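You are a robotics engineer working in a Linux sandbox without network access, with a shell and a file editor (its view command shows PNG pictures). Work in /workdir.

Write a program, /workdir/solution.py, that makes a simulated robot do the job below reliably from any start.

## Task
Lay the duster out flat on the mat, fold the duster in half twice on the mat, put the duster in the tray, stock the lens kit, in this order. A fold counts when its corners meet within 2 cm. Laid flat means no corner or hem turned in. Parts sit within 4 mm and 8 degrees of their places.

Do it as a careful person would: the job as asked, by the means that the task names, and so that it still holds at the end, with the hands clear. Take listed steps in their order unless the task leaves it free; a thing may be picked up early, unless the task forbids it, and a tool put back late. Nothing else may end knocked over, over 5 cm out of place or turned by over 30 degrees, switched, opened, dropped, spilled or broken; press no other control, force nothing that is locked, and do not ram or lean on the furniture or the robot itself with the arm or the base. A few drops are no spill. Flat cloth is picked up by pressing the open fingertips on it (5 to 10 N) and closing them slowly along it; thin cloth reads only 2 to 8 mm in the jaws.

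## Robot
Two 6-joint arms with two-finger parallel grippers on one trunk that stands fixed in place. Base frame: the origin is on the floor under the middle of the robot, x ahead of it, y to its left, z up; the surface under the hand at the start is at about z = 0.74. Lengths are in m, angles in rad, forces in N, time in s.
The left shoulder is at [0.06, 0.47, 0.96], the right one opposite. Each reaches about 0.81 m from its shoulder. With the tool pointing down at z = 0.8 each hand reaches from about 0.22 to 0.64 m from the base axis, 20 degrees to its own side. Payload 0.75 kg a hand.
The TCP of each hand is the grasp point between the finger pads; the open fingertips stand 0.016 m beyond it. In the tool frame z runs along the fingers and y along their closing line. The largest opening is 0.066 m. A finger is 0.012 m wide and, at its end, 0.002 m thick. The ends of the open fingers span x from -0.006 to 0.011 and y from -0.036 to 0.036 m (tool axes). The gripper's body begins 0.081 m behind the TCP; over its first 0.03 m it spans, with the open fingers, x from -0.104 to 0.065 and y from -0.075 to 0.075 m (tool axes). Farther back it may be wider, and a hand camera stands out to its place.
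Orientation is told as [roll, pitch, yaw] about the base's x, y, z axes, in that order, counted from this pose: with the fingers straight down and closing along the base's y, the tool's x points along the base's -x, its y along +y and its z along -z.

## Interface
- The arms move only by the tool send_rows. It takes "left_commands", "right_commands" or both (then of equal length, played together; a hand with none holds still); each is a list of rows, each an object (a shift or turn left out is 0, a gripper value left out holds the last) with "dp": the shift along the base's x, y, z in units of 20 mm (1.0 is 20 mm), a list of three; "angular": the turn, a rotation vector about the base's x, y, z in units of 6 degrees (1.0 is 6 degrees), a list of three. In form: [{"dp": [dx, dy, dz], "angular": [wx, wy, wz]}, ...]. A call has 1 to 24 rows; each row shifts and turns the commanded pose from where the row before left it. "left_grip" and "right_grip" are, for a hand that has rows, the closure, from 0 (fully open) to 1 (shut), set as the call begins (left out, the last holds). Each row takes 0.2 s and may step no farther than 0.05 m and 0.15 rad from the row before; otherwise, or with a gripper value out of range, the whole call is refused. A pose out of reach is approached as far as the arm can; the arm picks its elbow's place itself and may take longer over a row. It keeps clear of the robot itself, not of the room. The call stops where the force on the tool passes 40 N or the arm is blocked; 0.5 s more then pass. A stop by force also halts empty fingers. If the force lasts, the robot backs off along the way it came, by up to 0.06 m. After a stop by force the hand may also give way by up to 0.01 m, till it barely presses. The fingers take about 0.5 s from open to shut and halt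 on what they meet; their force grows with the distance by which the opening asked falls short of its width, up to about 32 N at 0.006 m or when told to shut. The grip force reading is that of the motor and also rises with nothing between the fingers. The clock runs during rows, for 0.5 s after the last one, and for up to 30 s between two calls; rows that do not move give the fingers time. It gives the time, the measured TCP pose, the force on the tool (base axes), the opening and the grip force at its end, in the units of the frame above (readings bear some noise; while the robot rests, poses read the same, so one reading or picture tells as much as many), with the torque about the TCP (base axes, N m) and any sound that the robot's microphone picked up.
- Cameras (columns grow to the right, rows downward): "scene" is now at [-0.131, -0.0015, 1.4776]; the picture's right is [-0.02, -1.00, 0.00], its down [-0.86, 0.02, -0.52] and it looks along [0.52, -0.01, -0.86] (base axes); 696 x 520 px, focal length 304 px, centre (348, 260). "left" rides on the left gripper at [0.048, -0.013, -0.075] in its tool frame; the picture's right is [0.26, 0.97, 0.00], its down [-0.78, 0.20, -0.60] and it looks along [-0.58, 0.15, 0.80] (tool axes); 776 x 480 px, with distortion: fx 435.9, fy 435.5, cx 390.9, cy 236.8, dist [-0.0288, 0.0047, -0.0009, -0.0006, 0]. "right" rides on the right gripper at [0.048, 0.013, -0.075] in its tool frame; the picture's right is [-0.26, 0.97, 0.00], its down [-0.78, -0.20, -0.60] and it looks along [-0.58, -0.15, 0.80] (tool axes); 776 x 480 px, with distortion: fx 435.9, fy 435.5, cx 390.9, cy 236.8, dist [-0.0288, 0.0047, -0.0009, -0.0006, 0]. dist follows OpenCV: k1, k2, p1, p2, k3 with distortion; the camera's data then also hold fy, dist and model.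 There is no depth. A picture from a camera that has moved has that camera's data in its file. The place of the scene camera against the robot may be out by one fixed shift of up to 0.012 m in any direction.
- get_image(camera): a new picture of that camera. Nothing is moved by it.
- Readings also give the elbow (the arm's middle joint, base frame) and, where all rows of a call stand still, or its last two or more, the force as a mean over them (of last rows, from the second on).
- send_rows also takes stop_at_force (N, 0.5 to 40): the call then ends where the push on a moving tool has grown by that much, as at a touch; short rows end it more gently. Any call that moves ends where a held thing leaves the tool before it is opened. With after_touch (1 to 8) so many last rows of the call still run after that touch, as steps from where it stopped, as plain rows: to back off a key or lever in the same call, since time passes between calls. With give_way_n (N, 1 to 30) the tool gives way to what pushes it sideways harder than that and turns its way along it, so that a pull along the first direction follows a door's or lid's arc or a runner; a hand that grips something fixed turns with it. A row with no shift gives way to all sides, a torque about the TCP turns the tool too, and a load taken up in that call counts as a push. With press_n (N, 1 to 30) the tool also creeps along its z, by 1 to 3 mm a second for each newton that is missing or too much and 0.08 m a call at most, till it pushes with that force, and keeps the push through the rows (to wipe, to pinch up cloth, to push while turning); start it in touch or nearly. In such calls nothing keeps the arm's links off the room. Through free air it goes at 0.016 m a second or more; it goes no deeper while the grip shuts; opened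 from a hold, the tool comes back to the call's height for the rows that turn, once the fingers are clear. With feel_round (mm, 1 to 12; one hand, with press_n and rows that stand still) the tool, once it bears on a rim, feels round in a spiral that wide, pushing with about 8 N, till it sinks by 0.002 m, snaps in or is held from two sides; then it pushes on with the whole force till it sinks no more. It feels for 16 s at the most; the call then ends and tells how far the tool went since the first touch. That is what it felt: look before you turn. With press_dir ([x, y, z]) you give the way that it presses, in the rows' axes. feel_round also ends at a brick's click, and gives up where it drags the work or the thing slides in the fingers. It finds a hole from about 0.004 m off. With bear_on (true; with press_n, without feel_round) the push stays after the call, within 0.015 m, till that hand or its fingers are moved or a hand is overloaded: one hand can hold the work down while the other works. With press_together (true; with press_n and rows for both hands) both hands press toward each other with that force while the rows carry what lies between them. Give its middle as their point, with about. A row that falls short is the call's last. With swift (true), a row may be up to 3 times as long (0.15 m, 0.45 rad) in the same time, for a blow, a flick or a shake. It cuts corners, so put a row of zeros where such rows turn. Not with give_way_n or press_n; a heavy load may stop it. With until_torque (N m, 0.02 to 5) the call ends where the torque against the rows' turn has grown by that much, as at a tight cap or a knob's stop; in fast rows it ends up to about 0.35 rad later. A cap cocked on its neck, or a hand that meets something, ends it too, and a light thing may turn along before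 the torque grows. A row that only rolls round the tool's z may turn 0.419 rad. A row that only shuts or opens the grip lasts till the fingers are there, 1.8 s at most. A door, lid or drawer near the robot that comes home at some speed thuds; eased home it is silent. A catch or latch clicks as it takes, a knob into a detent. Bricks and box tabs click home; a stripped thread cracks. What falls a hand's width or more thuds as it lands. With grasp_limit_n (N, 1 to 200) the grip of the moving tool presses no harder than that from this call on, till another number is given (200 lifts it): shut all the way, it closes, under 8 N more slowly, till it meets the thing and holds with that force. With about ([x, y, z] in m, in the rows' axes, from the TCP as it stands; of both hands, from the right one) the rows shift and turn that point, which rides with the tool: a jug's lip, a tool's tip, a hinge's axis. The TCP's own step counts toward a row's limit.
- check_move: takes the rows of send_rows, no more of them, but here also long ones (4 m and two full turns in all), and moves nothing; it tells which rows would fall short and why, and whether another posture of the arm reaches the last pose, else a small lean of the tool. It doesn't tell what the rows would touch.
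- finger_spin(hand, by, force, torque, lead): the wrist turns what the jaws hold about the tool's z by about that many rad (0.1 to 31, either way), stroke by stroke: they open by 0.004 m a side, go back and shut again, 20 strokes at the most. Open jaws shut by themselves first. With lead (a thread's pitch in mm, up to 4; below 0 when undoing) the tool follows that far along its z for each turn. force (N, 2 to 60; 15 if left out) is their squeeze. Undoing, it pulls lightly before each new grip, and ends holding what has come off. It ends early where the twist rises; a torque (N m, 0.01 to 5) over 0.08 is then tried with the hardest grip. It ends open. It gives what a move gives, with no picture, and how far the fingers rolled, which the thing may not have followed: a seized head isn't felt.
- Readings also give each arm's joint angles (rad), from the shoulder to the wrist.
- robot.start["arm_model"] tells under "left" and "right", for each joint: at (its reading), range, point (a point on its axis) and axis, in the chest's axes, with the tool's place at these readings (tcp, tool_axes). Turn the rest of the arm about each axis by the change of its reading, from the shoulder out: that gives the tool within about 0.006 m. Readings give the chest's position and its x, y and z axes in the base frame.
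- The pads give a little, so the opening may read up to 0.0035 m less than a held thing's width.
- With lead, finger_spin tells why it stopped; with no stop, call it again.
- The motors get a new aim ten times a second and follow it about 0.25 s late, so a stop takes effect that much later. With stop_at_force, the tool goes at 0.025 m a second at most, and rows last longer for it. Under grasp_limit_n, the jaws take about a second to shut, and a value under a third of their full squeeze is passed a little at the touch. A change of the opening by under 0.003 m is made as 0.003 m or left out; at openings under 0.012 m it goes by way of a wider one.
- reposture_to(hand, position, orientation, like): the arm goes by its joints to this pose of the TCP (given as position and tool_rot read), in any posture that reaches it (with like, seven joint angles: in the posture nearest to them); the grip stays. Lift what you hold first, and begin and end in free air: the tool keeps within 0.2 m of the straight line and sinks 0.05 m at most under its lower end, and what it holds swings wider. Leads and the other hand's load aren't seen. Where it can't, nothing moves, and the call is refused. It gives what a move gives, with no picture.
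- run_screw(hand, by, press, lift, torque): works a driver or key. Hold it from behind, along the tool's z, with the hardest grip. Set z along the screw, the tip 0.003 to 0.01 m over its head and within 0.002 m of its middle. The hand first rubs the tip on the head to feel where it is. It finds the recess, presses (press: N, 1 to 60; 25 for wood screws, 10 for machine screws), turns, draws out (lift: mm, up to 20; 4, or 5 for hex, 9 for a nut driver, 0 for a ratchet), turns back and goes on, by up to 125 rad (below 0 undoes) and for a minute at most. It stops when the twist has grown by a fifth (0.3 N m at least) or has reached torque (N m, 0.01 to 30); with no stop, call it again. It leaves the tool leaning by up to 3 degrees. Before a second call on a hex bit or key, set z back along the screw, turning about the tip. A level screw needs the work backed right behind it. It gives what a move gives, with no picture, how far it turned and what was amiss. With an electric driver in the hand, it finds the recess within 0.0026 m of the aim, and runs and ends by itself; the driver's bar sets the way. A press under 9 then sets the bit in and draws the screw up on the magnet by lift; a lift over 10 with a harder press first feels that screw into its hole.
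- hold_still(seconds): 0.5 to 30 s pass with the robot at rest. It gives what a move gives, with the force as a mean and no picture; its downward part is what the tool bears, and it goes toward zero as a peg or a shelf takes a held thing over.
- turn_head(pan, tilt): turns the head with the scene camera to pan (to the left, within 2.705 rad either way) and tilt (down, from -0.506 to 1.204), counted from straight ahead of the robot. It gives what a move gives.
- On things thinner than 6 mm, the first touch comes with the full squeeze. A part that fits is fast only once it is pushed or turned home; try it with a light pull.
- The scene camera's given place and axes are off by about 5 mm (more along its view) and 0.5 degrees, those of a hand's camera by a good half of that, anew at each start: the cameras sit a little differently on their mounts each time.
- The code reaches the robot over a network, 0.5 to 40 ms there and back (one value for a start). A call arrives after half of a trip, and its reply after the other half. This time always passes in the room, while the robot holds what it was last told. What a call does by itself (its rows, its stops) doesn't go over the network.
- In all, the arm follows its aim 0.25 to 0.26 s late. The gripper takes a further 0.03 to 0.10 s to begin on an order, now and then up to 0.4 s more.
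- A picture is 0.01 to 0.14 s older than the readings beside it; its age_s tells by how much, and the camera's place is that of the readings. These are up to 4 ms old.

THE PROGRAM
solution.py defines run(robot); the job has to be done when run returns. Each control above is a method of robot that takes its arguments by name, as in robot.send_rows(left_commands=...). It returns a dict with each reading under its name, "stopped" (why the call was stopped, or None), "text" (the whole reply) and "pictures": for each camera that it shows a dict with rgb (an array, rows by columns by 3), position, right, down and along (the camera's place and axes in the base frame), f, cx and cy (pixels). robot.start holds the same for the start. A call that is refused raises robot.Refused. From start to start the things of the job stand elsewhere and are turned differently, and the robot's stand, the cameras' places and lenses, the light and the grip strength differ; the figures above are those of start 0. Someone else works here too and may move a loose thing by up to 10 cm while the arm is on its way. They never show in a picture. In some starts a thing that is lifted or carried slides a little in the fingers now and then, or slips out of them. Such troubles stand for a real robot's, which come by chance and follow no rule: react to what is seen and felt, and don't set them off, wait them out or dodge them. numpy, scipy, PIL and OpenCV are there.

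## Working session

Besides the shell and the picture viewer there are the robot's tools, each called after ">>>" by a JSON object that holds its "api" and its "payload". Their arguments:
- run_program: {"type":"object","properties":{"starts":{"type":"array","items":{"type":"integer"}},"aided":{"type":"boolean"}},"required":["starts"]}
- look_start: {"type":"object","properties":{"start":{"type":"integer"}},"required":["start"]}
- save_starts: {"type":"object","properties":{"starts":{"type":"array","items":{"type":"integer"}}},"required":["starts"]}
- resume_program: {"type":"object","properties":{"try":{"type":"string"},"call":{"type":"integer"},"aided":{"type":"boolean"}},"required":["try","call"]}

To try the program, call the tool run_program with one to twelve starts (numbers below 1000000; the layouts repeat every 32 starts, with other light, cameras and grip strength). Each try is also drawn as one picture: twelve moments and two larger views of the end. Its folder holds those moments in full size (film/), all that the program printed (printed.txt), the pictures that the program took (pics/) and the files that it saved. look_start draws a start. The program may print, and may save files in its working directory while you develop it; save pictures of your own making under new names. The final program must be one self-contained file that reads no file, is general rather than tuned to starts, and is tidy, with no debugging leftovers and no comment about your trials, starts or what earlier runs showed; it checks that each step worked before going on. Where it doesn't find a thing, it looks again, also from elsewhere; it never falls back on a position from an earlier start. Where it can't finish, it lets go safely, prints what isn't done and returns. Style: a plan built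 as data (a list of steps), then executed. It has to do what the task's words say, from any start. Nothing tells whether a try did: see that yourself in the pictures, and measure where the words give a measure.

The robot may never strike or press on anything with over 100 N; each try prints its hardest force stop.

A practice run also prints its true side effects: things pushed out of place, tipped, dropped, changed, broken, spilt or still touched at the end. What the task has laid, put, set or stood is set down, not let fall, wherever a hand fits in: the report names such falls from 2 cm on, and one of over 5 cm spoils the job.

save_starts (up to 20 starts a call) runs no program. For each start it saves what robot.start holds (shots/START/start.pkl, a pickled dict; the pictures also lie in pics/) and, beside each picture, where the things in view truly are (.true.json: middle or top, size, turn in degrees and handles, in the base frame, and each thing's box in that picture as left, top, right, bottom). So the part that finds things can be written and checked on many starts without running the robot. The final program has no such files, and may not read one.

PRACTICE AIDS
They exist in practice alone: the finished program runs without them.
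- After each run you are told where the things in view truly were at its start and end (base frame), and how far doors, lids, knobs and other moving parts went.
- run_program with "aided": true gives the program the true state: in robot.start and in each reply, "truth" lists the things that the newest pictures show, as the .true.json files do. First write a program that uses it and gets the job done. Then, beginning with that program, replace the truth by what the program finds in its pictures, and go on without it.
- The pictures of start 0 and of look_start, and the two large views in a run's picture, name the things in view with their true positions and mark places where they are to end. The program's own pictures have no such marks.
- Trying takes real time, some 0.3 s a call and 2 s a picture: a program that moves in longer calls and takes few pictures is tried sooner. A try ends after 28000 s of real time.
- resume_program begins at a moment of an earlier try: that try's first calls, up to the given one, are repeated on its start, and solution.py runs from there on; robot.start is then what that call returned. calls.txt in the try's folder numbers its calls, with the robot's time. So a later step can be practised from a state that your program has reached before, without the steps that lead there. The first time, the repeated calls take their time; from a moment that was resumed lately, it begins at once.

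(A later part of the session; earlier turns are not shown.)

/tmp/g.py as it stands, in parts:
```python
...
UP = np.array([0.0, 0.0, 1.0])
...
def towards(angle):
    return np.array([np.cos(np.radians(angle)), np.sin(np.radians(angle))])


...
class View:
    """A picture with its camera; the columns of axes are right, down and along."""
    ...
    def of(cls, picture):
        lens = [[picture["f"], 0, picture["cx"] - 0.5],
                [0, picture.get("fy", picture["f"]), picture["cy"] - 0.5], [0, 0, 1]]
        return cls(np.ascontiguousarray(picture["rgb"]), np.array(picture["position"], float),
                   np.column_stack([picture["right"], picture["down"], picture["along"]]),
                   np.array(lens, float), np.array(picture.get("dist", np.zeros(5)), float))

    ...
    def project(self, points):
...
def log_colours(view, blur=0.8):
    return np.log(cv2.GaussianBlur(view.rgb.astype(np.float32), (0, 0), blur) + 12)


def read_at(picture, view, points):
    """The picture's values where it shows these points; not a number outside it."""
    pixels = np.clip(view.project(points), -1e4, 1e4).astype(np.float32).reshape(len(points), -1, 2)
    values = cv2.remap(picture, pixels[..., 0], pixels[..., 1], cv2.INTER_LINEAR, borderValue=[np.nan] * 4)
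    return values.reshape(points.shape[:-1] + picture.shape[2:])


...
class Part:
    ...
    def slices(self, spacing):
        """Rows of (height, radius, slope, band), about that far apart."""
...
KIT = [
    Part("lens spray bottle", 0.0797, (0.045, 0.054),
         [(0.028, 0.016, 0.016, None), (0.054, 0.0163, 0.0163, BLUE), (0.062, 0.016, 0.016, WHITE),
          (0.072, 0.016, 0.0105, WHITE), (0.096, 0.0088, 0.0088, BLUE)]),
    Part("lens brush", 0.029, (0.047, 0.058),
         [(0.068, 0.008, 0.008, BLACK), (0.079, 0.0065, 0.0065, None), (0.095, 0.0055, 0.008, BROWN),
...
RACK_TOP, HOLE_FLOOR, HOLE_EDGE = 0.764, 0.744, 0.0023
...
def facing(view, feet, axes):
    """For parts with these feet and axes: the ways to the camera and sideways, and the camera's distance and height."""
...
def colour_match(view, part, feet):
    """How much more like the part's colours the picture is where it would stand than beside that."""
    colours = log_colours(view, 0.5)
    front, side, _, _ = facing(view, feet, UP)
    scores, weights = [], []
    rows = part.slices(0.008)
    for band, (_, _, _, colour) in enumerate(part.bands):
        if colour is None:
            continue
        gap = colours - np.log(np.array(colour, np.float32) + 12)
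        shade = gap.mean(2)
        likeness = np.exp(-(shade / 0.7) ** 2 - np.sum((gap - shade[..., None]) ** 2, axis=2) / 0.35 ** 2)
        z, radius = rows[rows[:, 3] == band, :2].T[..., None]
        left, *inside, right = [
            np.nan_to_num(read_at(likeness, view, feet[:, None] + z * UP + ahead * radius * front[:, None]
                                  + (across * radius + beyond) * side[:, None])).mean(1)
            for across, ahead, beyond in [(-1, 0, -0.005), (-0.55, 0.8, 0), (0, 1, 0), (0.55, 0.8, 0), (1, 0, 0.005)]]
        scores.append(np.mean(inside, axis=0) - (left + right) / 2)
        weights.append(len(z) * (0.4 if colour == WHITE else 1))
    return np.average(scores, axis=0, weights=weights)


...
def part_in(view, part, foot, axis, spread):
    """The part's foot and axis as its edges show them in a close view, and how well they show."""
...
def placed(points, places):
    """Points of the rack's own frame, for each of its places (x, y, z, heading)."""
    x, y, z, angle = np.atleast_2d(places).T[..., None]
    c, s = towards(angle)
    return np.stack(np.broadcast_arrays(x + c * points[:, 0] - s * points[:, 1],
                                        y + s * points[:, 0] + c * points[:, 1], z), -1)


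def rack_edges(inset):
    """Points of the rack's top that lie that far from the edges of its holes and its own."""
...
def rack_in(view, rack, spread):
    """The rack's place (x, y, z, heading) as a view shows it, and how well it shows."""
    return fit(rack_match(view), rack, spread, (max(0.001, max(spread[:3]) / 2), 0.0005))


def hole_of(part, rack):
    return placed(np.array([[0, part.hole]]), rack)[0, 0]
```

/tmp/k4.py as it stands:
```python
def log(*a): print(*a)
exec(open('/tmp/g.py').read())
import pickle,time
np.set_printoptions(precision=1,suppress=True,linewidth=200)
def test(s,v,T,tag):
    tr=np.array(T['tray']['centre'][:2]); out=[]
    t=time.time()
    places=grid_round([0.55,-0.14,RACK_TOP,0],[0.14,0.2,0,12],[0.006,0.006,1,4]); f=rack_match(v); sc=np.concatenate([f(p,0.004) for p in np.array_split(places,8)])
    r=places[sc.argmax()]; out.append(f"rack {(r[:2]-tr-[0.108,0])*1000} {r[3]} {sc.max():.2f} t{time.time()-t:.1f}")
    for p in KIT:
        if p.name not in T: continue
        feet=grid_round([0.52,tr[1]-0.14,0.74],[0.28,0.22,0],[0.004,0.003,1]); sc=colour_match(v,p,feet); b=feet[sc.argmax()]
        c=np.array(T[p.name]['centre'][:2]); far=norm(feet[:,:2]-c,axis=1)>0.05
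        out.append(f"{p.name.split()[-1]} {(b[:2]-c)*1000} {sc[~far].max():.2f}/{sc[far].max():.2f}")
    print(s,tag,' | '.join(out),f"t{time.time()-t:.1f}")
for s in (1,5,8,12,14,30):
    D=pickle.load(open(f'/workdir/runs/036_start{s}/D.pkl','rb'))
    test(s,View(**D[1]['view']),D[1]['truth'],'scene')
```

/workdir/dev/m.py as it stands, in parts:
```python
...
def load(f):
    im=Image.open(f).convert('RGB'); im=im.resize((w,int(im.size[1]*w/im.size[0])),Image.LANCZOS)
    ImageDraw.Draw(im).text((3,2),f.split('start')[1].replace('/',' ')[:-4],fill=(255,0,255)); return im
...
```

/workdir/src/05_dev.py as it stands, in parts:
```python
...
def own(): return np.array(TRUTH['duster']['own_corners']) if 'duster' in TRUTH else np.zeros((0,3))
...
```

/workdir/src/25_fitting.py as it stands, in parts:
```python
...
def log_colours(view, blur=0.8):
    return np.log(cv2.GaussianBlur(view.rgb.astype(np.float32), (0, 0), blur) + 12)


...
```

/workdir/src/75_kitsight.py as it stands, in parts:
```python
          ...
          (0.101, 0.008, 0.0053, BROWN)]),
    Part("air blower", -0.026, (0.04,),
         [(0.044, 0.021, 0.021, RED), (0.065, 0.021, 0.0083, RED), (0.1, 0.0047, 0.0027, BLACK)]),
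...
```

```bash
cd /workdir; sed -i 's/^WHITE, BLUE, BLACK, BROWN = .*/WHITE, BLUE, BLACK, BROWN = (200, 190, 165), (33, 56, 80), (25, 26, 20), (95, 70, 45)/; s/^RED, TEAL = .*/RED, TEAL = (135, 38, 28), (31, 63, 53)/; s/axis=2) \/ 0.35 \*\* 2)/axis=2) \/ 0.25 ** 2)/' src/75_kitsight.py; cat src/10_geometry.py src/20_pictures.py src/25_fitting.py src/75_kitsight.py > /tmp/g.py; cat >> /tmp/k4.py <<'E'
import json
for s in range(0,32):
    st=pickle.load(open(f'/workdir/shots/{s}/start.pkl','rb')); T={}
    for x in json.load(open(f'/workdir/shots/{s}/pics/000_scene.true.json'))['things']: T[x['name']+('2' if x['name']=='tray' and 'top' in x else '')]=x
    if 'tray' in T: test(s,View.of(st['pictures']['scene']),T,'start')
E
python3 /tmp/k4.py
```

```text
1 scene rack [-1. -6.] 0.0 0.82 t0.8 | bottle [  1. -10.] 0.36/0.16 | brush [ 4. -8.] 0.68/0.27 | blower [13. -9.] 0.60/0.30 | tube [ 9. -6.] 0.36/0.16 t1.7
5 scene rack [-1. -6.] 0.0 0.77 t0.8 | bottle [ -6. -12.] 0.15/0.11 | brush [  2. -13.] 0.58/0.24 | blower [  8. -15.] 0.55/0.32 | tube [ 1. -8.] 0.43/0.15 t1.5
8 scene rack [ 3. 10.] 0.0 0.77 t0.7 | bottle [9. 5.] 0.33/0.14 | brush [14.  8.] 0.66/0.34 | blower [16.  2.] 0.57/0.25 | tube [6. 6.] 0.52/0.37 t1.5
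12 scene rack [11.  2.] 0.0 0.74 t0.8 | bottle [18. -2.] 0.31/0.13 | brush [20. -6.] 0.55/0.33 | blower [ 20. -10.] 0.55/0.33 | tube [ 8. -5.] 0.52/0.12 t1.7
14 scene rack [ -1. -12.] 0.0 0.80 t0.5 | bottle [  7. -20.] 0.25/0.13 | brush [  6. -15.] 0.63/0.24 | blower [ 13. -19.] 0.59/0.35 | tube [  0. -16.] 0.40/0.10 t1.3
30 scene rack [11. -4.] 0.0 0.82 t0.7 | bottle [12. -8.] 0.40/0.16 | brush [12. -9.] 0.68/0.33 | blower [ 17. -11.] 0.66/0.32 | tube [11. -6.] 0.70/0.26 t1.6
0 start rack [-7.  4.] 0.0 0.80 t0.8 | bottle [-2.  3.] 0.46/0.18 | brush [-2.  4.] 0.58/0.30 | blower [-233.   65.] 0.15/0.22 | tube [-1.  4.] 0.53/0.10 t1.6
1 start rack [-1. -6.] 0.0 0.83 t0.8 | bottle [  5. -10.] 0.42/0.18 | brush [ 4. -8.] 0.73/0.24 | blower [13. -9.] 0.59/0.29 | tube [ 5. -6.] 0.53/0.20 t1.6
2 start rack [ 3. -2.] 0.0 0.77 t0.8 | bottle [  8. -10.] 0.35/0.15 | brush [10. -8.] 0.61/0.35 | blower [ 19. -12.] 0.58/0.35 | tube [  6. -11.] 0.48/0.30 t1.6
3 start rack [-13.  -2.] 0.0 0.81 t0.9 | bottle [-6. -5.] 0.33/0.12 | brush [-13.  -2.] 0.62/0.21 | blower [-5. -9.] 0.57/0.23 | tube [-9. -3.] 0.49/0.09 t1.7
4 start rack [-13.  -6.] 0.0 0.83 t0.7 | bottle [-11.  -8.] 0.61/0.19 | brush [-11.  -8.] 0.70/0.26 | blower [ -2. -13.] 0.58/0.24 | tube [-9. -7.] 0.66/0.17 t1.4
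5 start rack [ 11. -12.] 0.0 0.80 t0.7 | bottle [ 14. -12.] 0.13/0.09 | brush [ 14. -13.] 0.41/0.26 | blower [ 24. -24.] 0.63/0.53 | tube [ 17. -11.] 0.52/0.25 t1.4
6 start rack [11.  0.] 0.0 0.77 t0.7 | bottle [17. -5.] 0.23/0.13 | brush [-87. -78.] 0.12/0.31 | blower [ 28. -17.] 0.46/0.34 | tube [14. -1.] 0.47/0.18 t1.4
7 start rack [11. -8.] 0.0 0.81 t0.6 | bottle [ 17. -12.] 0.40/0.11 | brush [26. 24.] 0.40/0.31 | blower [ 18. -21.] 0.52/0.38 | tube [-226.   16.] 0.03/0.09 t1.4
8 start rack [-9. -2.] 0.0 0.78 t0.7 | bottle [-3. -7.] 0.33/0.15 | brush [-6. -4.] 0.69/0.22 | blower [ 0. -7.] 0.58/0.26 | tube [-10.  -3.] 0.53/0.33 t1.4
9 start rack [ 9. 10.] 0.0 0.79 t0.6 | bottle [12.  2.] 0.33/0.14 | brush [10.  7.] 0.64/0.35 | blower [18.  1.] 0.62/0.34 | tube [9. 4.] 0.64/0.45 t1.4
10 start rack [-1.  0.] 0.0 0.78 t0.6 | bottle [ 9. -5.] 0.27/0.13 | brush [ 2. -1.] 0.59/0.24 | blower [ 7. -9.] 0.51/0.27 | tube [ 1. -1.] 0.61/0.21 t1.3
11 start rack [11. -2.] 0.0 0.80 t0.5 | bottle [11. -9.] 0.13/0.10 | brush [13. -7.] 0.32/0.27 | blower [19. -7.] 0.41/0.35 | tube [ 9. -5.] 0.46/0.20 t1.2
12 start rack [17.  2.] 0.0 0.78 t0.6 | bottle [26.  1.] 0.26/0.11 | brush [28. -6.] 0.62/0.46 | blower [ 24. -10.] 0.57/0.38 | tube [12. -5.] 0.61/0.20 t1.4
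13 start rack [-25.   0.] 0.0 0.78 t0.6 | bottle [-17.   0.] 0.29/0.09 | brush [-72.  90.] 0.24/0.31 | blower [-10.  -1.] 0.60/0.18 | tube [-18.   1.] 0.41/0.12 t1.3
14 start rack [11.  0.] 0.0 0.80 t0.8 | bottle [15. -8.] 0.31/0.13 | brush [18. -6.] 0.66/0.33 | blower [ 25. -10.] 0.57/0.42 | tube [12. -4.] 0.52/0.16 t1.5
15 start rack [-7. -6.] 0.0 0.79 t0.6 | bottle [  4. -13.] 0.29/0.14 | brush [-2. -8.] 0.58/0.28 | blower [  7. -11.] 0.58/0.28 | tube [ -1. -10.] 0.63/0.16 t1.4
16 start rack [-13.  -8.] 0.0 0.81 t0.7 | bottle [-5. -8.] 0.36/0.17 | brush [-8. -7.] 0.73/0.32 | blower [  5. -15.] 0.61/0.28 | tube [-13.  -8.] 0.11/0.10 t1.5
18 start rack [-1.  0.] 0.0 0.78 t0.6 | bottle [ 8. -6.] 0.33/0.18 | brush [ 4. -7.] 0.54/0.33 | blower [11. -8.] 0.55/0.26 | tube [ 3. -3.] 0.53/0.12 t1.3
19 start rack [ 5. -6.] 0.0 0.83 t0.6 | bottle [ 16. -11.] 0.44/0.11 | brush [ 9. -9.] 0.58/0.27 | blower [ 11. -12.] 0.60/0.24 | tube [ 8. -7.] 0.71/0.25 t1.4
20 start rack [5. 6.] 0.0 0.75 t0.7 | bottle [13.  2.] 0.34/0.12 | brush [6. 4.] 0.61/0.28 | blower [14.  0.] 0.57/0.30 | tube [3. 3.] 0.51/0.08 t1.4
21 start rack [ 5. -4.] 0.0 0.80 t0.7 | bottle [ 7. -5.] 0.42/0.17 | brush [ 7. -5.] 0.63/0.31 | blower [ 13. -10.] 0.56/0.29 | tube [ 4. -4.] 0.40/0.11 t1.5
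22 start rack [-1. -6.] 0.0 0.84 t0.6 | bottle [ 4. -9.] 0.63/0.20 | brush [ -48. -135.] 0.29/0.32 | blower [  4. -14.] 0.50/0.20 | tube [  0. -10.] 0.62/0.13 t1.4
23 start rack [-13.   8.] 0.0 0.78 t0.7 | bottle [-11.   7.] 0.54/0.19 | brush [-14.  10.] 0.66/0.24 | blower [-2.  4.] 0.51/0.25 | tube [-12.   9.] 0.59/0.09 t1.5
24 start rack [  3. -20.] 0.0 0.81 t0.7 | bottle [  9. -25.] 0.33/0.17 | brush [  7. -22.] 0.69/0.46 | blower [ 17. -27.] 0.52/0.40 | tube [  5. -20.] 0.58/0.40 t1.4
25 start rack [-7.  4.] 0.0 0.71 t0.6 | bottle [0. 7.] 0.28/0.12 | brush [-6.  9.] 0.52/0.23 | blower [5. 2.] 0.51/0.16 | tube [-8. 11.] 0.27/0.10 t1.3
26 start rack [-1. 12.] 0.0 0.75 t0.7 | bottle [12.  6.] 0.24/0.09 | brush [7. 9.] 0.60/0.26 | blower [24. -1.] 0.42/0.26 | tube [8. 8.] 0.33/0.09 t1.4
27 start rack [ -1. -18.] 0.0 0.77 t0.7 | bottle [  2. -22.] 0.51/0.16 | brush [  3. -25.] 0.38/0.32 | blower [  7. -24.] 0.53/0.32 | tube [  0. -19.] 0.53/0.13 t1.4
28 start rack [-1.  6.] 0.0 0.80 t0.6 | bottle [3. 4.] 0.47/0.17 | brush [-1.  5.] 0.55/0.37 | blower [5. 4.] 0.51/0.27 | tube [-1.  6.] 0.59/0.12 t1.4
29 start rack [ 17. -20.] 0.0 0.79 t0.6 | bottle [ 13. -22.] 0.42/0.17 | brush [ 19. -22.] 0.68/0.48 | blower [ 28. -29.] 0.58/0.53 | tube [ 14. -20.] 0.59/0.33 t1.4
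30 start rack [-7. -4.] 0.0 0.82 t0.6 | bottle [ 0. -8.] 0.34/0.12 | brush [ 16. -12.] 0.38/0.37 | blower [ 5. -8.] 0.61/0.25 | tube [-1. -3.] 0.70/0.11 t1.4
31 start rack [  3. -14.] 0.0 0.80 t0.6 | bottle [-187.  -41.] 0.05/0.10 | brush [ 12. -17.] 0.58/0.32 | blower [ 22. -29.] 0.47/0.39 | tube [ 11. -18.] 0.68/0.37 t1.3
```

```bash
cd /workdir; cat > /tmp/k6.py <<'E'
def log(*a): print(*a)
exec(open('/tmp/g.py').read())
import pickle,time,sys
np.set_printoptions(precision=1,suppress=True,linewidth=200)
def draw(v,p,foot,axis,im,col):
    front,side,d,h=[a[0] for a in facing(v,foot[None],axis[None])]
    z,r,sl,_=p.slices(0.004).T; g=np.arccos(np.clip((r+sl*(h-z))/d,-1,1))
    pts=[foot+zz*axis+rr*(np.cos(a)*front+np.sin(a)*side) for sg in (1,-1) for zz,rr,a in zip(z,r,sg*g)]
    pts+=[foot+zz*axis+rr*(np.cos(a)*front+np.sin(a)*side) for zz,rr in [(0,p.radius)]+[(b[0],b[2]) for b in p.bands] for a in np.linspace(-1.1,1.1,7)]
    for q in v.project(np.array(pts)): cv2.circle(im,tuple(np.clip(q,-999,1999).round().astype(int).tolist()),1,col,-1)
def drawrack(v,rack,im):
    for q in v.project(placed(rack_edges(0),rack)[0]): cv2.circle(im,tuple(np.clip(q,-999,1999).round().astype(int).tolist()),1,(255,0,255),-1)
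if __name__=='__main__':
  rows=[]
  for s in (1,5,8,12,14,30):
    D={d['tag']:d for d in pickle.load(open(f'/workdir/runs/036_start{s}/D.pkl','rb'))}; row=[]
    for p in KIT:
        if 'at '+p.name not in D: continue
        d=D['at '+p.name]; v=View(**d['view']); T=d['truth'][p.name]; tf=np.r_[T['centre'][:2],0.74]
        if T['tilt']>5: row.append(np.zeros((480,480,3),np.uint8)); continue
        t=time.time(); f,a,q=part_in(v,p,tf,UP,np.array([0.005,0.005,0.003,0.02,0.02])); t=time.time()-t
        P,A=d['tool']; own=(f-P)@A; oa=a@A; out=f"{s} {p.name.split()[-1]:7} at {(f-tf)*1000} {np.degrees(a[:2])} q{q:.2f} own {own*1000}"
        for tag in ('held ','hover '):
            d=D[tag+p.name]; v=View(**d['view']); P,A=d['tool']; o=own.copy(); o[1]=0
            f,a,q=part_in(v,p,P+A@o,A@oa,np.array([0.003,0.003,0.002,0.03,0.03]))
            out+=f" | {tag}{(f-P)@A*1000} {np.degrees(a[:2])} q{q:.2f}"
        im=(255*(v.rgb/255.)**0.6).astype(np.uint8); draw(v,p,f,a,im,(0,255,0))
        T=d['truth']; tr=T['tray']; yaw=tr['yaw']+90; r0=np.r_[np.array(tr['centre'][:2])+0.108*towards(yaw),RACK_TOP,yaw]
        tf=np.r_[T[p.name]['centre'][:2],T[p.name]['foot_top_z'][0]]
        r,q=rack_in(v,r0+np.r_[f-tf,0],np.array([0.002,0.002,0.0015,1])); drawrack(v,r,im)
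        out+=f" | rack q{q:.2f} err {((f-hole_of(p,r))-(tf-hole_of(p,r0)))*1000}"
        print(out); row.append(im[::-1,::-1][:,150:630])
    rows.append(np.hstack(row))
  cv2.imwrite('/workdir/pics/a.png',np.vstack(rows[:4])[...,::-1]); print(t)
E
python3 /tmp/k6.py
```

```text
1 bottle  at [-3.1  0.7  4. ] [1.2 0.3] q0.57 own [19.2  3.1 41. ] | held [22.   1.3 41.2] [1.7 0.5] q0.57 | hover [22.3  1.4 40.9] [1.1 0.7] q0.57 | rack q0.17 err [ 0.2 -0.3  0.5]
1 brush   at [-1.5  0.5  5.3] [ 0.1 -0. ] q0.55 own [18.3  1.3 43.4] | held [18.6  1.5 42. ] [3.3 1. ] q0.62 | hover [18.   0.9 43. ] [1.2 1.7] q0.58 | rack q0.29 err [0.  0.1 1. ]
1 blower  at [-0.3  1.   4.2] [0.8 0. ] q0.51 own [14.9  1.6 38.8] | held [ 9.9 -0.5 46.3] [-1.2 -1.4] q0.56 | hover [ 9.2 -0.5 46.6] [1.2 0.6] q0.56 | rack q0.33 err [ 7.2  1.8 -1.9]
1 tube    at [2.2 1.6 4.4] [-0.9 -0.5] q0.48 own [15.4  1.9 44.4] | held [16.9  1.4 38.8] [3.1 0.8] q0.55 | hover [13.4  0.9 39. ] [-1.7 -2.4] q0.50 | rack q0.28 err [1.  1.7 3.4]
5 bottle  at [-7.3 -2.1  1.8] [ 1.  -0.4] q0.58 own [23.6 -1.5 40.6] | held [24.  -2.8 40.7] [ 1.4 -0.3] q0.57 | hover [24.7 -2.2 41.9] [0.7 0.1] q0.57 | rack q0.17 err [0.7 0.4 0.1]
5 brush   at [-7.2 -2.8  1.3] [-0.  -0.1] q0.61 own [23.7 -6.4 45.2] | held [20.7 -3.  42.1] [2.8 0.1] q0.65 | hover [22.1 -2.5 41.5] [1.3 0.4] q0.63 | rack q0.36 err [ 1.  -0.7  0. ]
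5 blower  at [-6.6 -3.3  0.9] [ 0.9 -0. ] q0.56 own [22.9 -1.7 35.2] | held [19.2 -4.8 41.7] [3.  0.5] q0.60 | hover [19.7 -4.3 42. ] [1.8 0.7] q0.58 | rack q0.26 err [ 3.8 -1.5  0.1]
5 tube    at [-4.  -2.8  2.9] [-1.2 -0.2] q0.50 own [21.4 -0.2 42.2] | held [21.3 -2.7 41.6] [-6.9 -4.5] q0.55 | hover [21.  -2.9 41.1] [-2.7 -1.1] q0.55 | rack q0.39 err [2.8 1.  3.4]
8 bottle  at [10.1  6.4  1.3] [0.5 1.5] q0.49 own [ 29.9 -10.6  47.2] | held [29.8 -1.7 45.7] [1.8 2. ] q0.55 | hover [29.6 -2.1 45.7] [1.9 0.5] q0.53 | rack q0.12 err [0.6 0.4 0.3]
8 brush   at [11.9  6.1  2.6] [ 0.2 -0.5] q0.62 own [21.2  0.2 44.1] | held [24.  -2.8 42.1] [2.8 1. ] q0.61 | hover [24.3 -2.  42.2] [0.7 0.9] q0.59 | rack q0.14 err [-0.2  0.5  1.6]
8 blower  at [ 9.1  2.1 -0.1] [ 0.3 -0.2] q0.54 own [ 6.2 -2.1 40.9] | held [ 1.8 -1.9 44.7] [3.7 0.2] q0.51 | hover [ 2.9 -1.4 44.1] [ 3.  -0.8] q0.49 | rack q0.22 err [-0.4  1.7  0.1]
8 tube    at [10.9  3.2  2.2] [-0.2 -0.4] q0.48 own [ 8.3 -1.  48.9] | held [11.1 -2.4 49.1] [3.5 0. ] q0.55 | hover [ 7.  -2.4 49.5] [ 0.2 -2.9] q0.49 | rack q0.11 err [ 1.3 -0.9 -0.2]
12 bottle  at [ 6.  -2.5 -0.3] [1.  0.5] q0.55 own [14.6 -5.5 46.4] | held [12.6  2.6 44.3] [2.8 1.4] q0.57 | hover [13.   2.8 44.2] [0.9 1.2] q0.57 | rack q0.17 err [ 1.   0.4 -0.1]
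12 brush   at [ 6.2 -3.5  0.3] [1.3 0.5] q0.65 own [15.5 -5.5 43.7] | held [17.7  2.1 44.4] [0.6 1.4] q0.65 | hover [18.3  2.2 43.8] [-0.5  2.3] q0.63 | rack q0.18 err [1.5 1.1 1. ]
12 blower  at [ 5.5 -1.1 -1. ] [1.1 0.4] q0.57 own [ 5.1 -1.8 47.1] | held [ 0.3  3.  52.2] [1.7 0.4] q0.51 | hover [ 2.5  3.6 52.7] [ 2.5 -1. ] q0.50 | rack q0.29 err [ 2.8  2.7 -4.2]
12 tube    at [ 7.2 -0.1  2.1] [-1.8  0.2] q0.52 own [ 9.9 -3.8 60.6] | held [ 8.7  0.9 59.1] [-1.5  2.8] q0.52 | hover [ 8.6 -0.3 60.2] [-3.4  0.8] q0.45 | rack q0.19 err [4.4 1.7 0.8]
14 bottle  at [-4.6 -7.4 -0.9] [0.  0.5] q0.55 own [26.2  0.3 42.5] | held [28.3 -1.1 42.5] [1.  1.2] q0.53 | hover [28.2 -1.1 42.4] [1.1 1.1] q0.54 | rack q0.16 err [ 1.7 -0.4 -0.5]
14 brush   at [ -3.2 -11.6  -1.3] [ 0.8 -0.7] q0.58 own [ 23.2 -12.4  59.1] | held [22.8 -0.5 57.1] [3.9 0.6] q0.63 | hover [23.2 -1.2 57.2] [1.9 1.6] q0.62 | rack q0.32 err [-0.5 -0.8  0.3]
14 blower  at [-4.3 -8.4 -1.2] [ 0.2 -0. ] q0.55 own [23.6 -7.6 40.9] | held [21.5 -2.7 46.8] [2.9 1.6] q0.60 | hover [21.5 -3.  46.8] [0.9 1.6] q0.59 | rack q0.28 err [ 3.1 -0.4  0.2]
14 tube    at [-3.4 -6.8  0.4] [-0.9  0. ] q0.49 own [27.2 -6.1 55.4] | held [26.  -0.4 54.6] [-0.8  0.1] q0.53 | hover [26.1 -0.7 55.2] [-1.9 -0.5] q0.54 | rack q0.32 err [1.8 0.5 2.3]
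30 bottle  at [-0.2 -8.   1. ] [ 2.  -0.2] q0.59 own [29.2 -6.1 37.8] | held [28.4 -1.  37.9] [3.2 1.2] q0.53 | hover [28.7 -0.2 37.6] [1.7 1. ] q0.56 | rack q0.14 err [-0.  -0.1  1. ]
30 brush   at [  1.5 -11.3  -0.7] [-0.5 -0.2] q0.53 own [ 30.6 -10.5  52.1] | held [33.4  1.8 50.8] [-1.7  0.9] q0.22 | hover [32.7  3.2 52.8] [-1.8 -0.1] q0.25 | rack q0.08 err [ 0.  -1.2 -1.1]
30 blower  at [-0.8 -8.9 -0.2] [0.2 0. ] q0.57 own [21.6 -7.  36. ] | held [15.7 -1.7 43.3] [2.1 0.9] q0.57 | hover [15.8 -1.9 44. ] [0.9 0.1] q0.57 | rack q0.36 err [ 7.3  3.5 -2.7]
30 tube    at [  0.3 -10.4   0.9] [-0.5 -0.2] q0.49 own [27.9 -8.5 57.5] | held [27.7 -1.4 56.8] [2.9 2.1] q0.53 | hover [25.2 -1.6 57.6] [-1.4 -0.2] q0.50 | rack q0.46 err [2.3 1.7 2.3]
0.09056258201599121
```

View /workdir/pics/a.png

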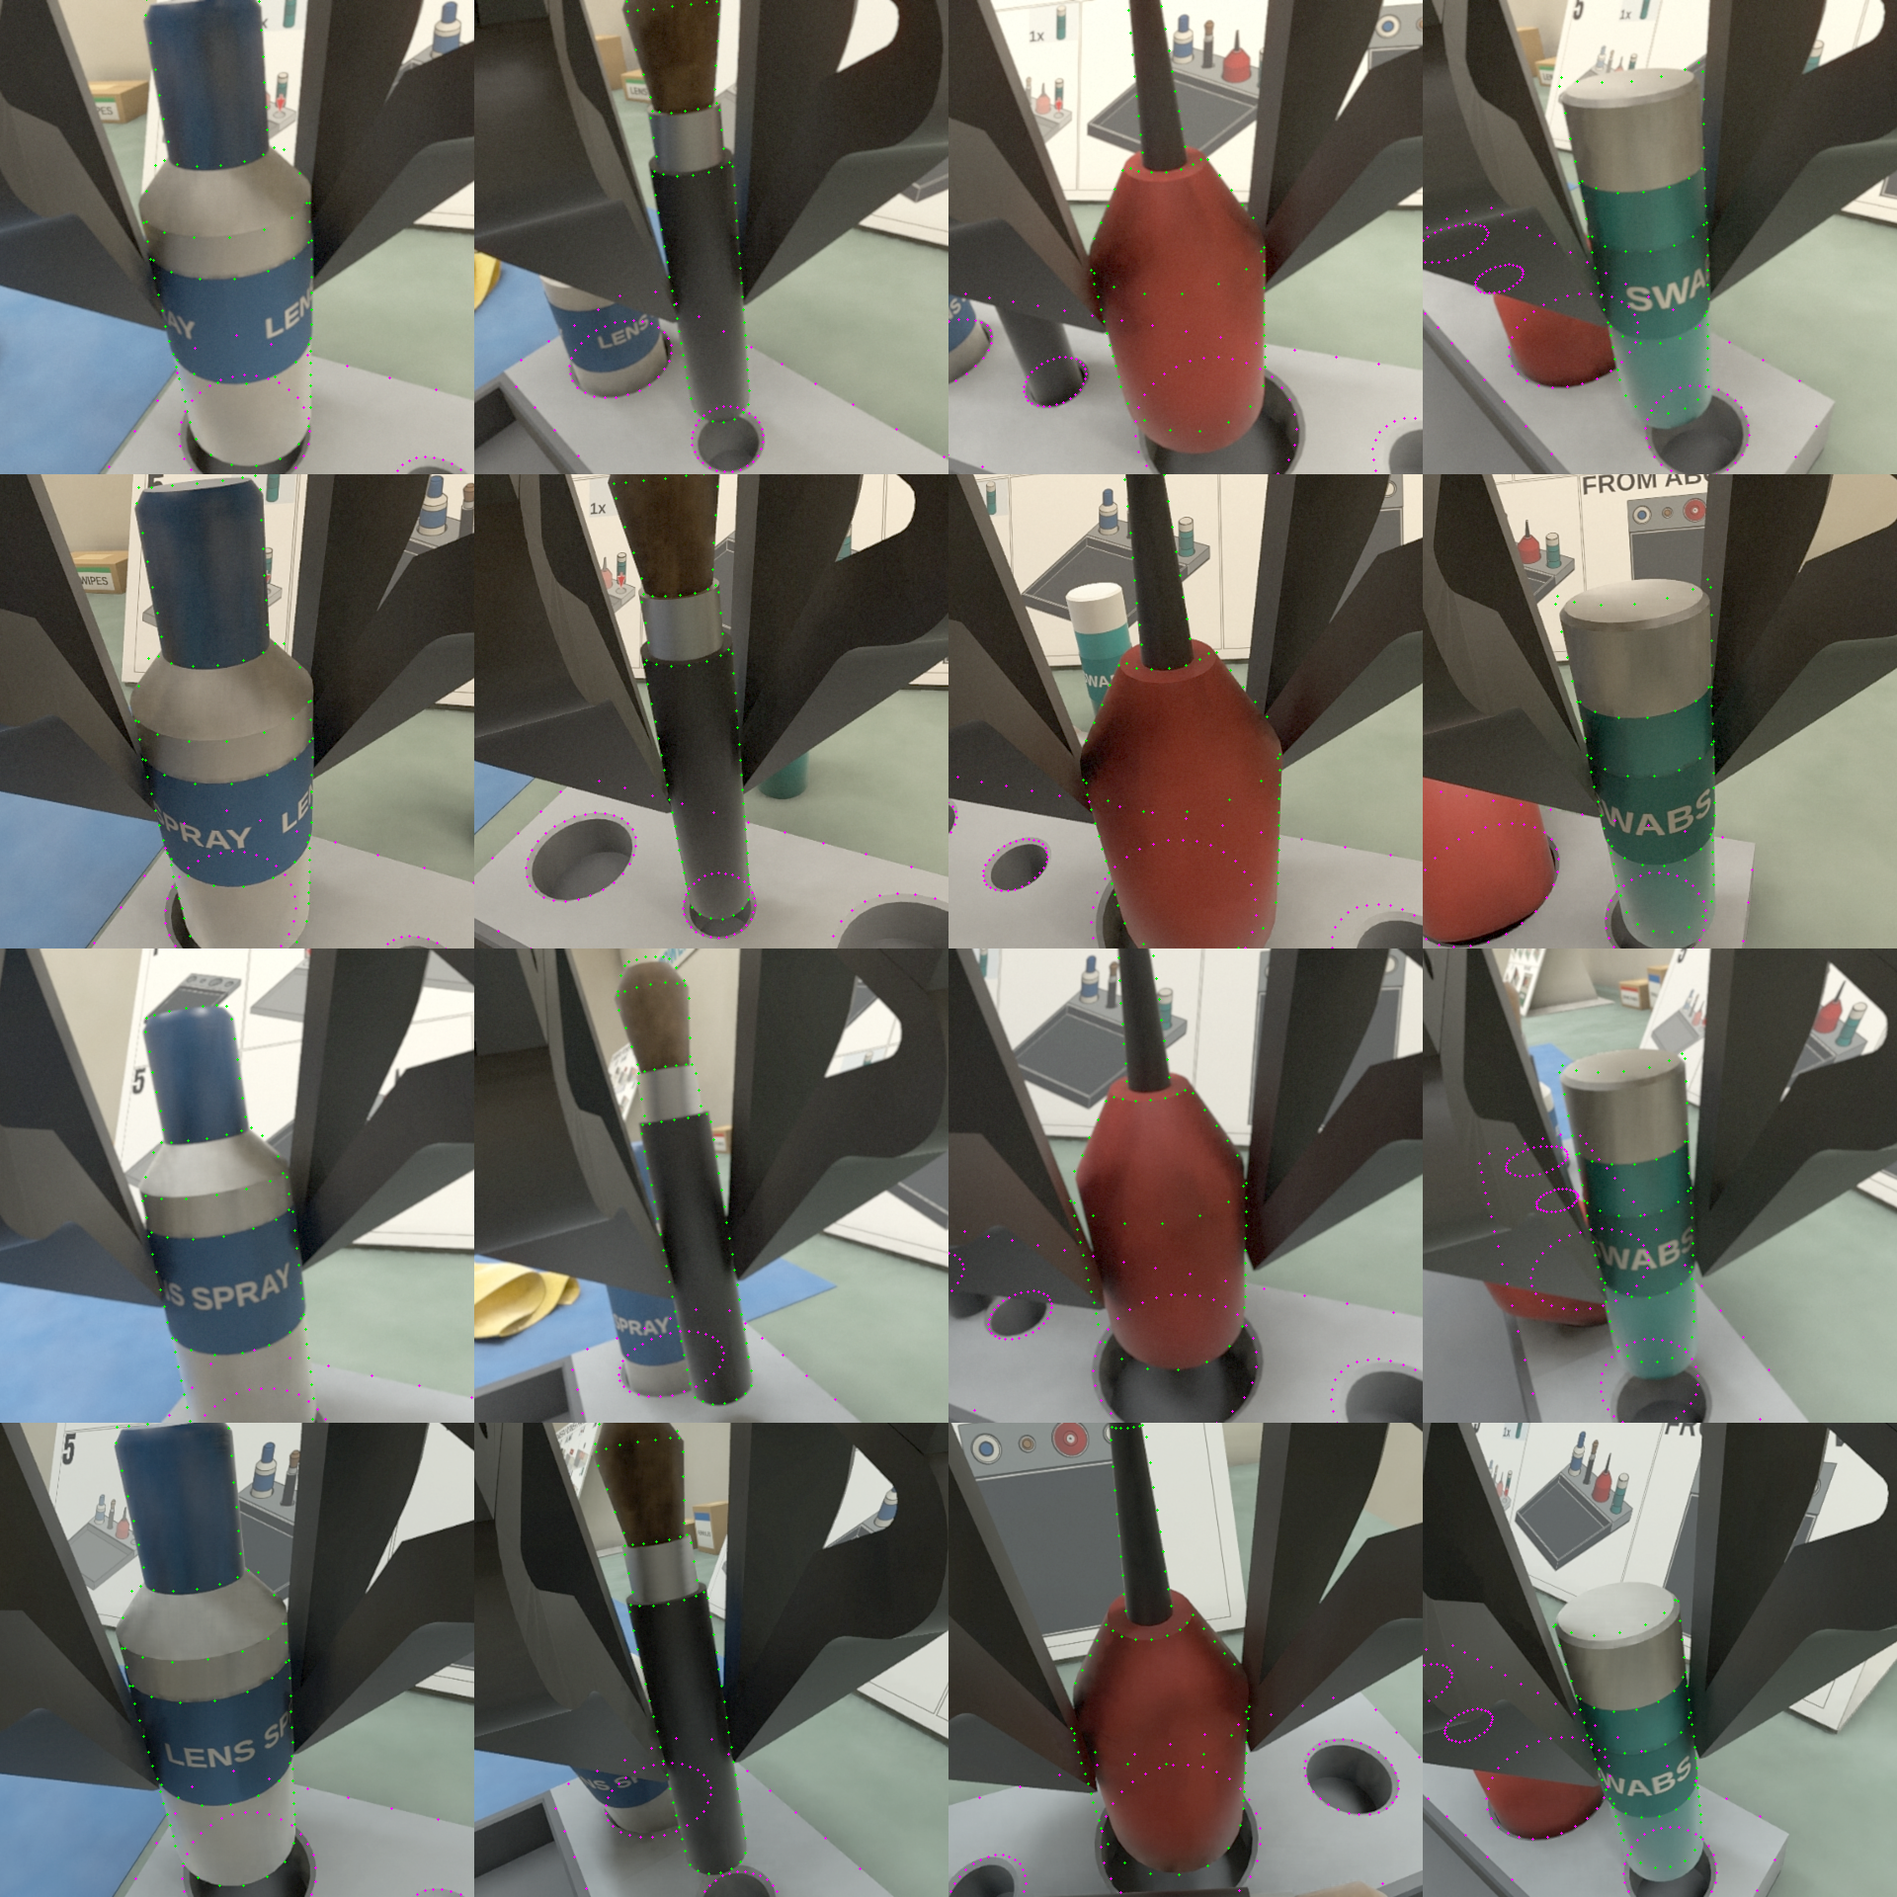

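```bash
cd /workdir; cat > /tmp/k7.py <<'E'
exec(open('/tmp/k6.py').read().replace("__name__=='__main__'","False"))
import copy
ims=[]
for s in (1,14):
    D={d['tag']:d for d in pickle.load(open(f'/workdir/runs/036_start{s}/D.pkl','rb'))}
    for tag in ('at ','held ','hover '):
        ims.append(cv2.resize((255*(D[tag+'air blower']['view']['rgb']/255.)**0.6).astype(np.uint8)[::-1,::-1][:,230:530],None,fx=1.1,fy=1.1))
cv2.imwrite('/workdir/pics/a.png',np.hstack(ims)[...,::-1])
# refine dims
data={p.name:[] for p in KIT}
for s in (1,5,8,12,14,30):
    D={d['tag']:d for d in pickle.load(open(f'/workdir/runs/036_start{s}/D.pkl','rb'))}
    for p in KIT:
        d=D['at '+p.name]; v=View(**d['view']); T=d['truth'][p.name]
        f,a,q=part_in(v,p,np.r_[T['centre'][:2],0.74],UP,np.array([0.005,0.005,0.003,0.01,0.01])); data[p.name].append((v,f,a))
        if p.name!='air blower':
            P,A=d['tool']; o=(f-P)@A; o[1]=0; oa=a@A; d=D['held '+p.name]; v=View(**d['view']); P,A=d['tool']
            f,a,q=part_in(v,p,P+A@o,A@oa,np.array([0.003,0.003,0.002,0.02,0.02]))
            if q>0.45: data[p.name].append((v,f,a))
np.set_printoptions(precision=2)
# profile of edge strength along z for the front line and along r for the flanks
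for p in KIT:
    prof=0; zs=np.arange(-0.004,0.104,0.00025); rad=0; rs=np.arange(-0.002,0.00201,0.0002)
    rows=p.slices(0.002)
    for v,f,a in data[p.name]:
        C=log_colours(v); front,side,d,h=[x[0] for x in facing(v,f[None],a[None])]
        r=np.interp(zs,rows[:,0],rows[:,1]); ang=np.linspace(-0.9,0.9,9)
        pts=f+zs[None,:,None]*a+r[None,:,None]*(np.cos(ang)[:,None,None]*front+np.sin(ang)[:,None,None]*side)
        st=np.nan_to_num(norm(read_at(C,v,pts+0.0003*a)-read_at(C,v,pts-0.0003*a),axis=-1)); prof=prof+(st/(st+0.3)).mean(0)
        z,r,sl,b=rows.T; g=np.arccos(np.clip((r+sl*(h-z))/d,-1,1))
        for sg in (1,-1):
            o=np.cos(g)[:,None]*front+sg*np.sin(g)[:,None]*side; pts=f+z[:,None]*a+(r[None,:,None]+rs[:,None,None])*o
            st=np.nan_to_num(norm(read_at(C,v,pts+0.0003*o)-read_at(C,v,pts-0.0003*o),axis=-1)); rad=rad+st/(st+0.3)
    from scipy.signal import find_peaks
    prof/=len(data[p.name]); k=find_peaks(prof,prominence=0.04)[0]; print(p.name,'rings',[(round(zs[i]*1000,2),round(prof[i],2)) for i in k].__repr__().replace('np.float64','').replace('np.float32',''))
    print('   radius',' '.join(f"{z*1000:.0f}:{(r+rs[rad[:,i].argmax()])*1000:.1f}" for i,(z,r,_,_) in enumerate(rows) if i%2==0))
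E
python3 /tmp/k7.py
```

```text
lens spray bottle rings [((0.0), (0.19)), ((28.25), (0.72)), ((39.0), (0.46)), ((43.5), (0.43)), ((54.0), (0.72)), ((62.25), (0.49)), ((71.5), (0.59)), ((95.0), (0.46))]
   radius 1:16.0 5:16.0 9:16.0 13:16.0 17:16.2 21:14.8 25:16.0 29:16.3 33:16.3 37:16.5 41:16.5 45:16.5 49:16.5 53:16.5 57:16.2 61:16.4 65:14.6 69:11.0 73:9.0 77:9.0 81:9.0 85:9.0 89:9.0 93:9.0
lens brush rings [((-0.25), (0.39)), ((5.25), (0.11)), ((68.25), (0.63)), ((78.5), (0.68)), ((84.5), (0.19)), ((100.0), (0.27))]
   radius 1:8.0 5:8.0 9:8.0 13:8.0 17:8.0 21:8.0 25:8.0 29:8.0 33:8.0 37:8.0 41:8.0 45:8.0 49:8.0 53:8.0 57:8.0 61:8.0 65:8.0 69:6.7 74:6.7 78:6.5 82:6.0 86:6.6 90:7.2 94:7.8 98:6.2
air blower rings [((-0.25), (0.18)), ((63.25), (0.43)), ((64.75), (0.49)), ((88.5), (0.16))]
   radius 1:21.2 5:21.2 9:21.2 13:21.0 17:21.0 21:21.0 25:21.0 29:21.0 33:21.0 37:21.2 41:21.2 45:21.2 49:18.5 53:16.0 56:13.5 60:11.0 64:8.3 68:4.3 72:4.1 76:3.9 80:3.7 83:3.2 87:3.0 91:2.8 95:2.4 99:0.8
swab tube rings [((28.75), (0.25)), ((37.0), (0.44)), ((39.5), (0.38)), ((42.0), (0.46)), ((50.75), (0.35)), ((63.0), (0.71)), ((77.5), (0.52)), ((79.25), (0.48)), ((84.0), (0.22)), ((88.0), (0.25)), ((92.5), (0.18))]
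   radius 1:12.2 5:12.2 9:12.2 13:12.2 17:12.2 21:12.0 25:12.0 29:12.3 33:12.5 37:12.3 42:12.5 46:12.3 50:12.3 54:12.0 58:12.0 62:12.0 66:12.2 70:12.0 74:12.0 78:11.0
```

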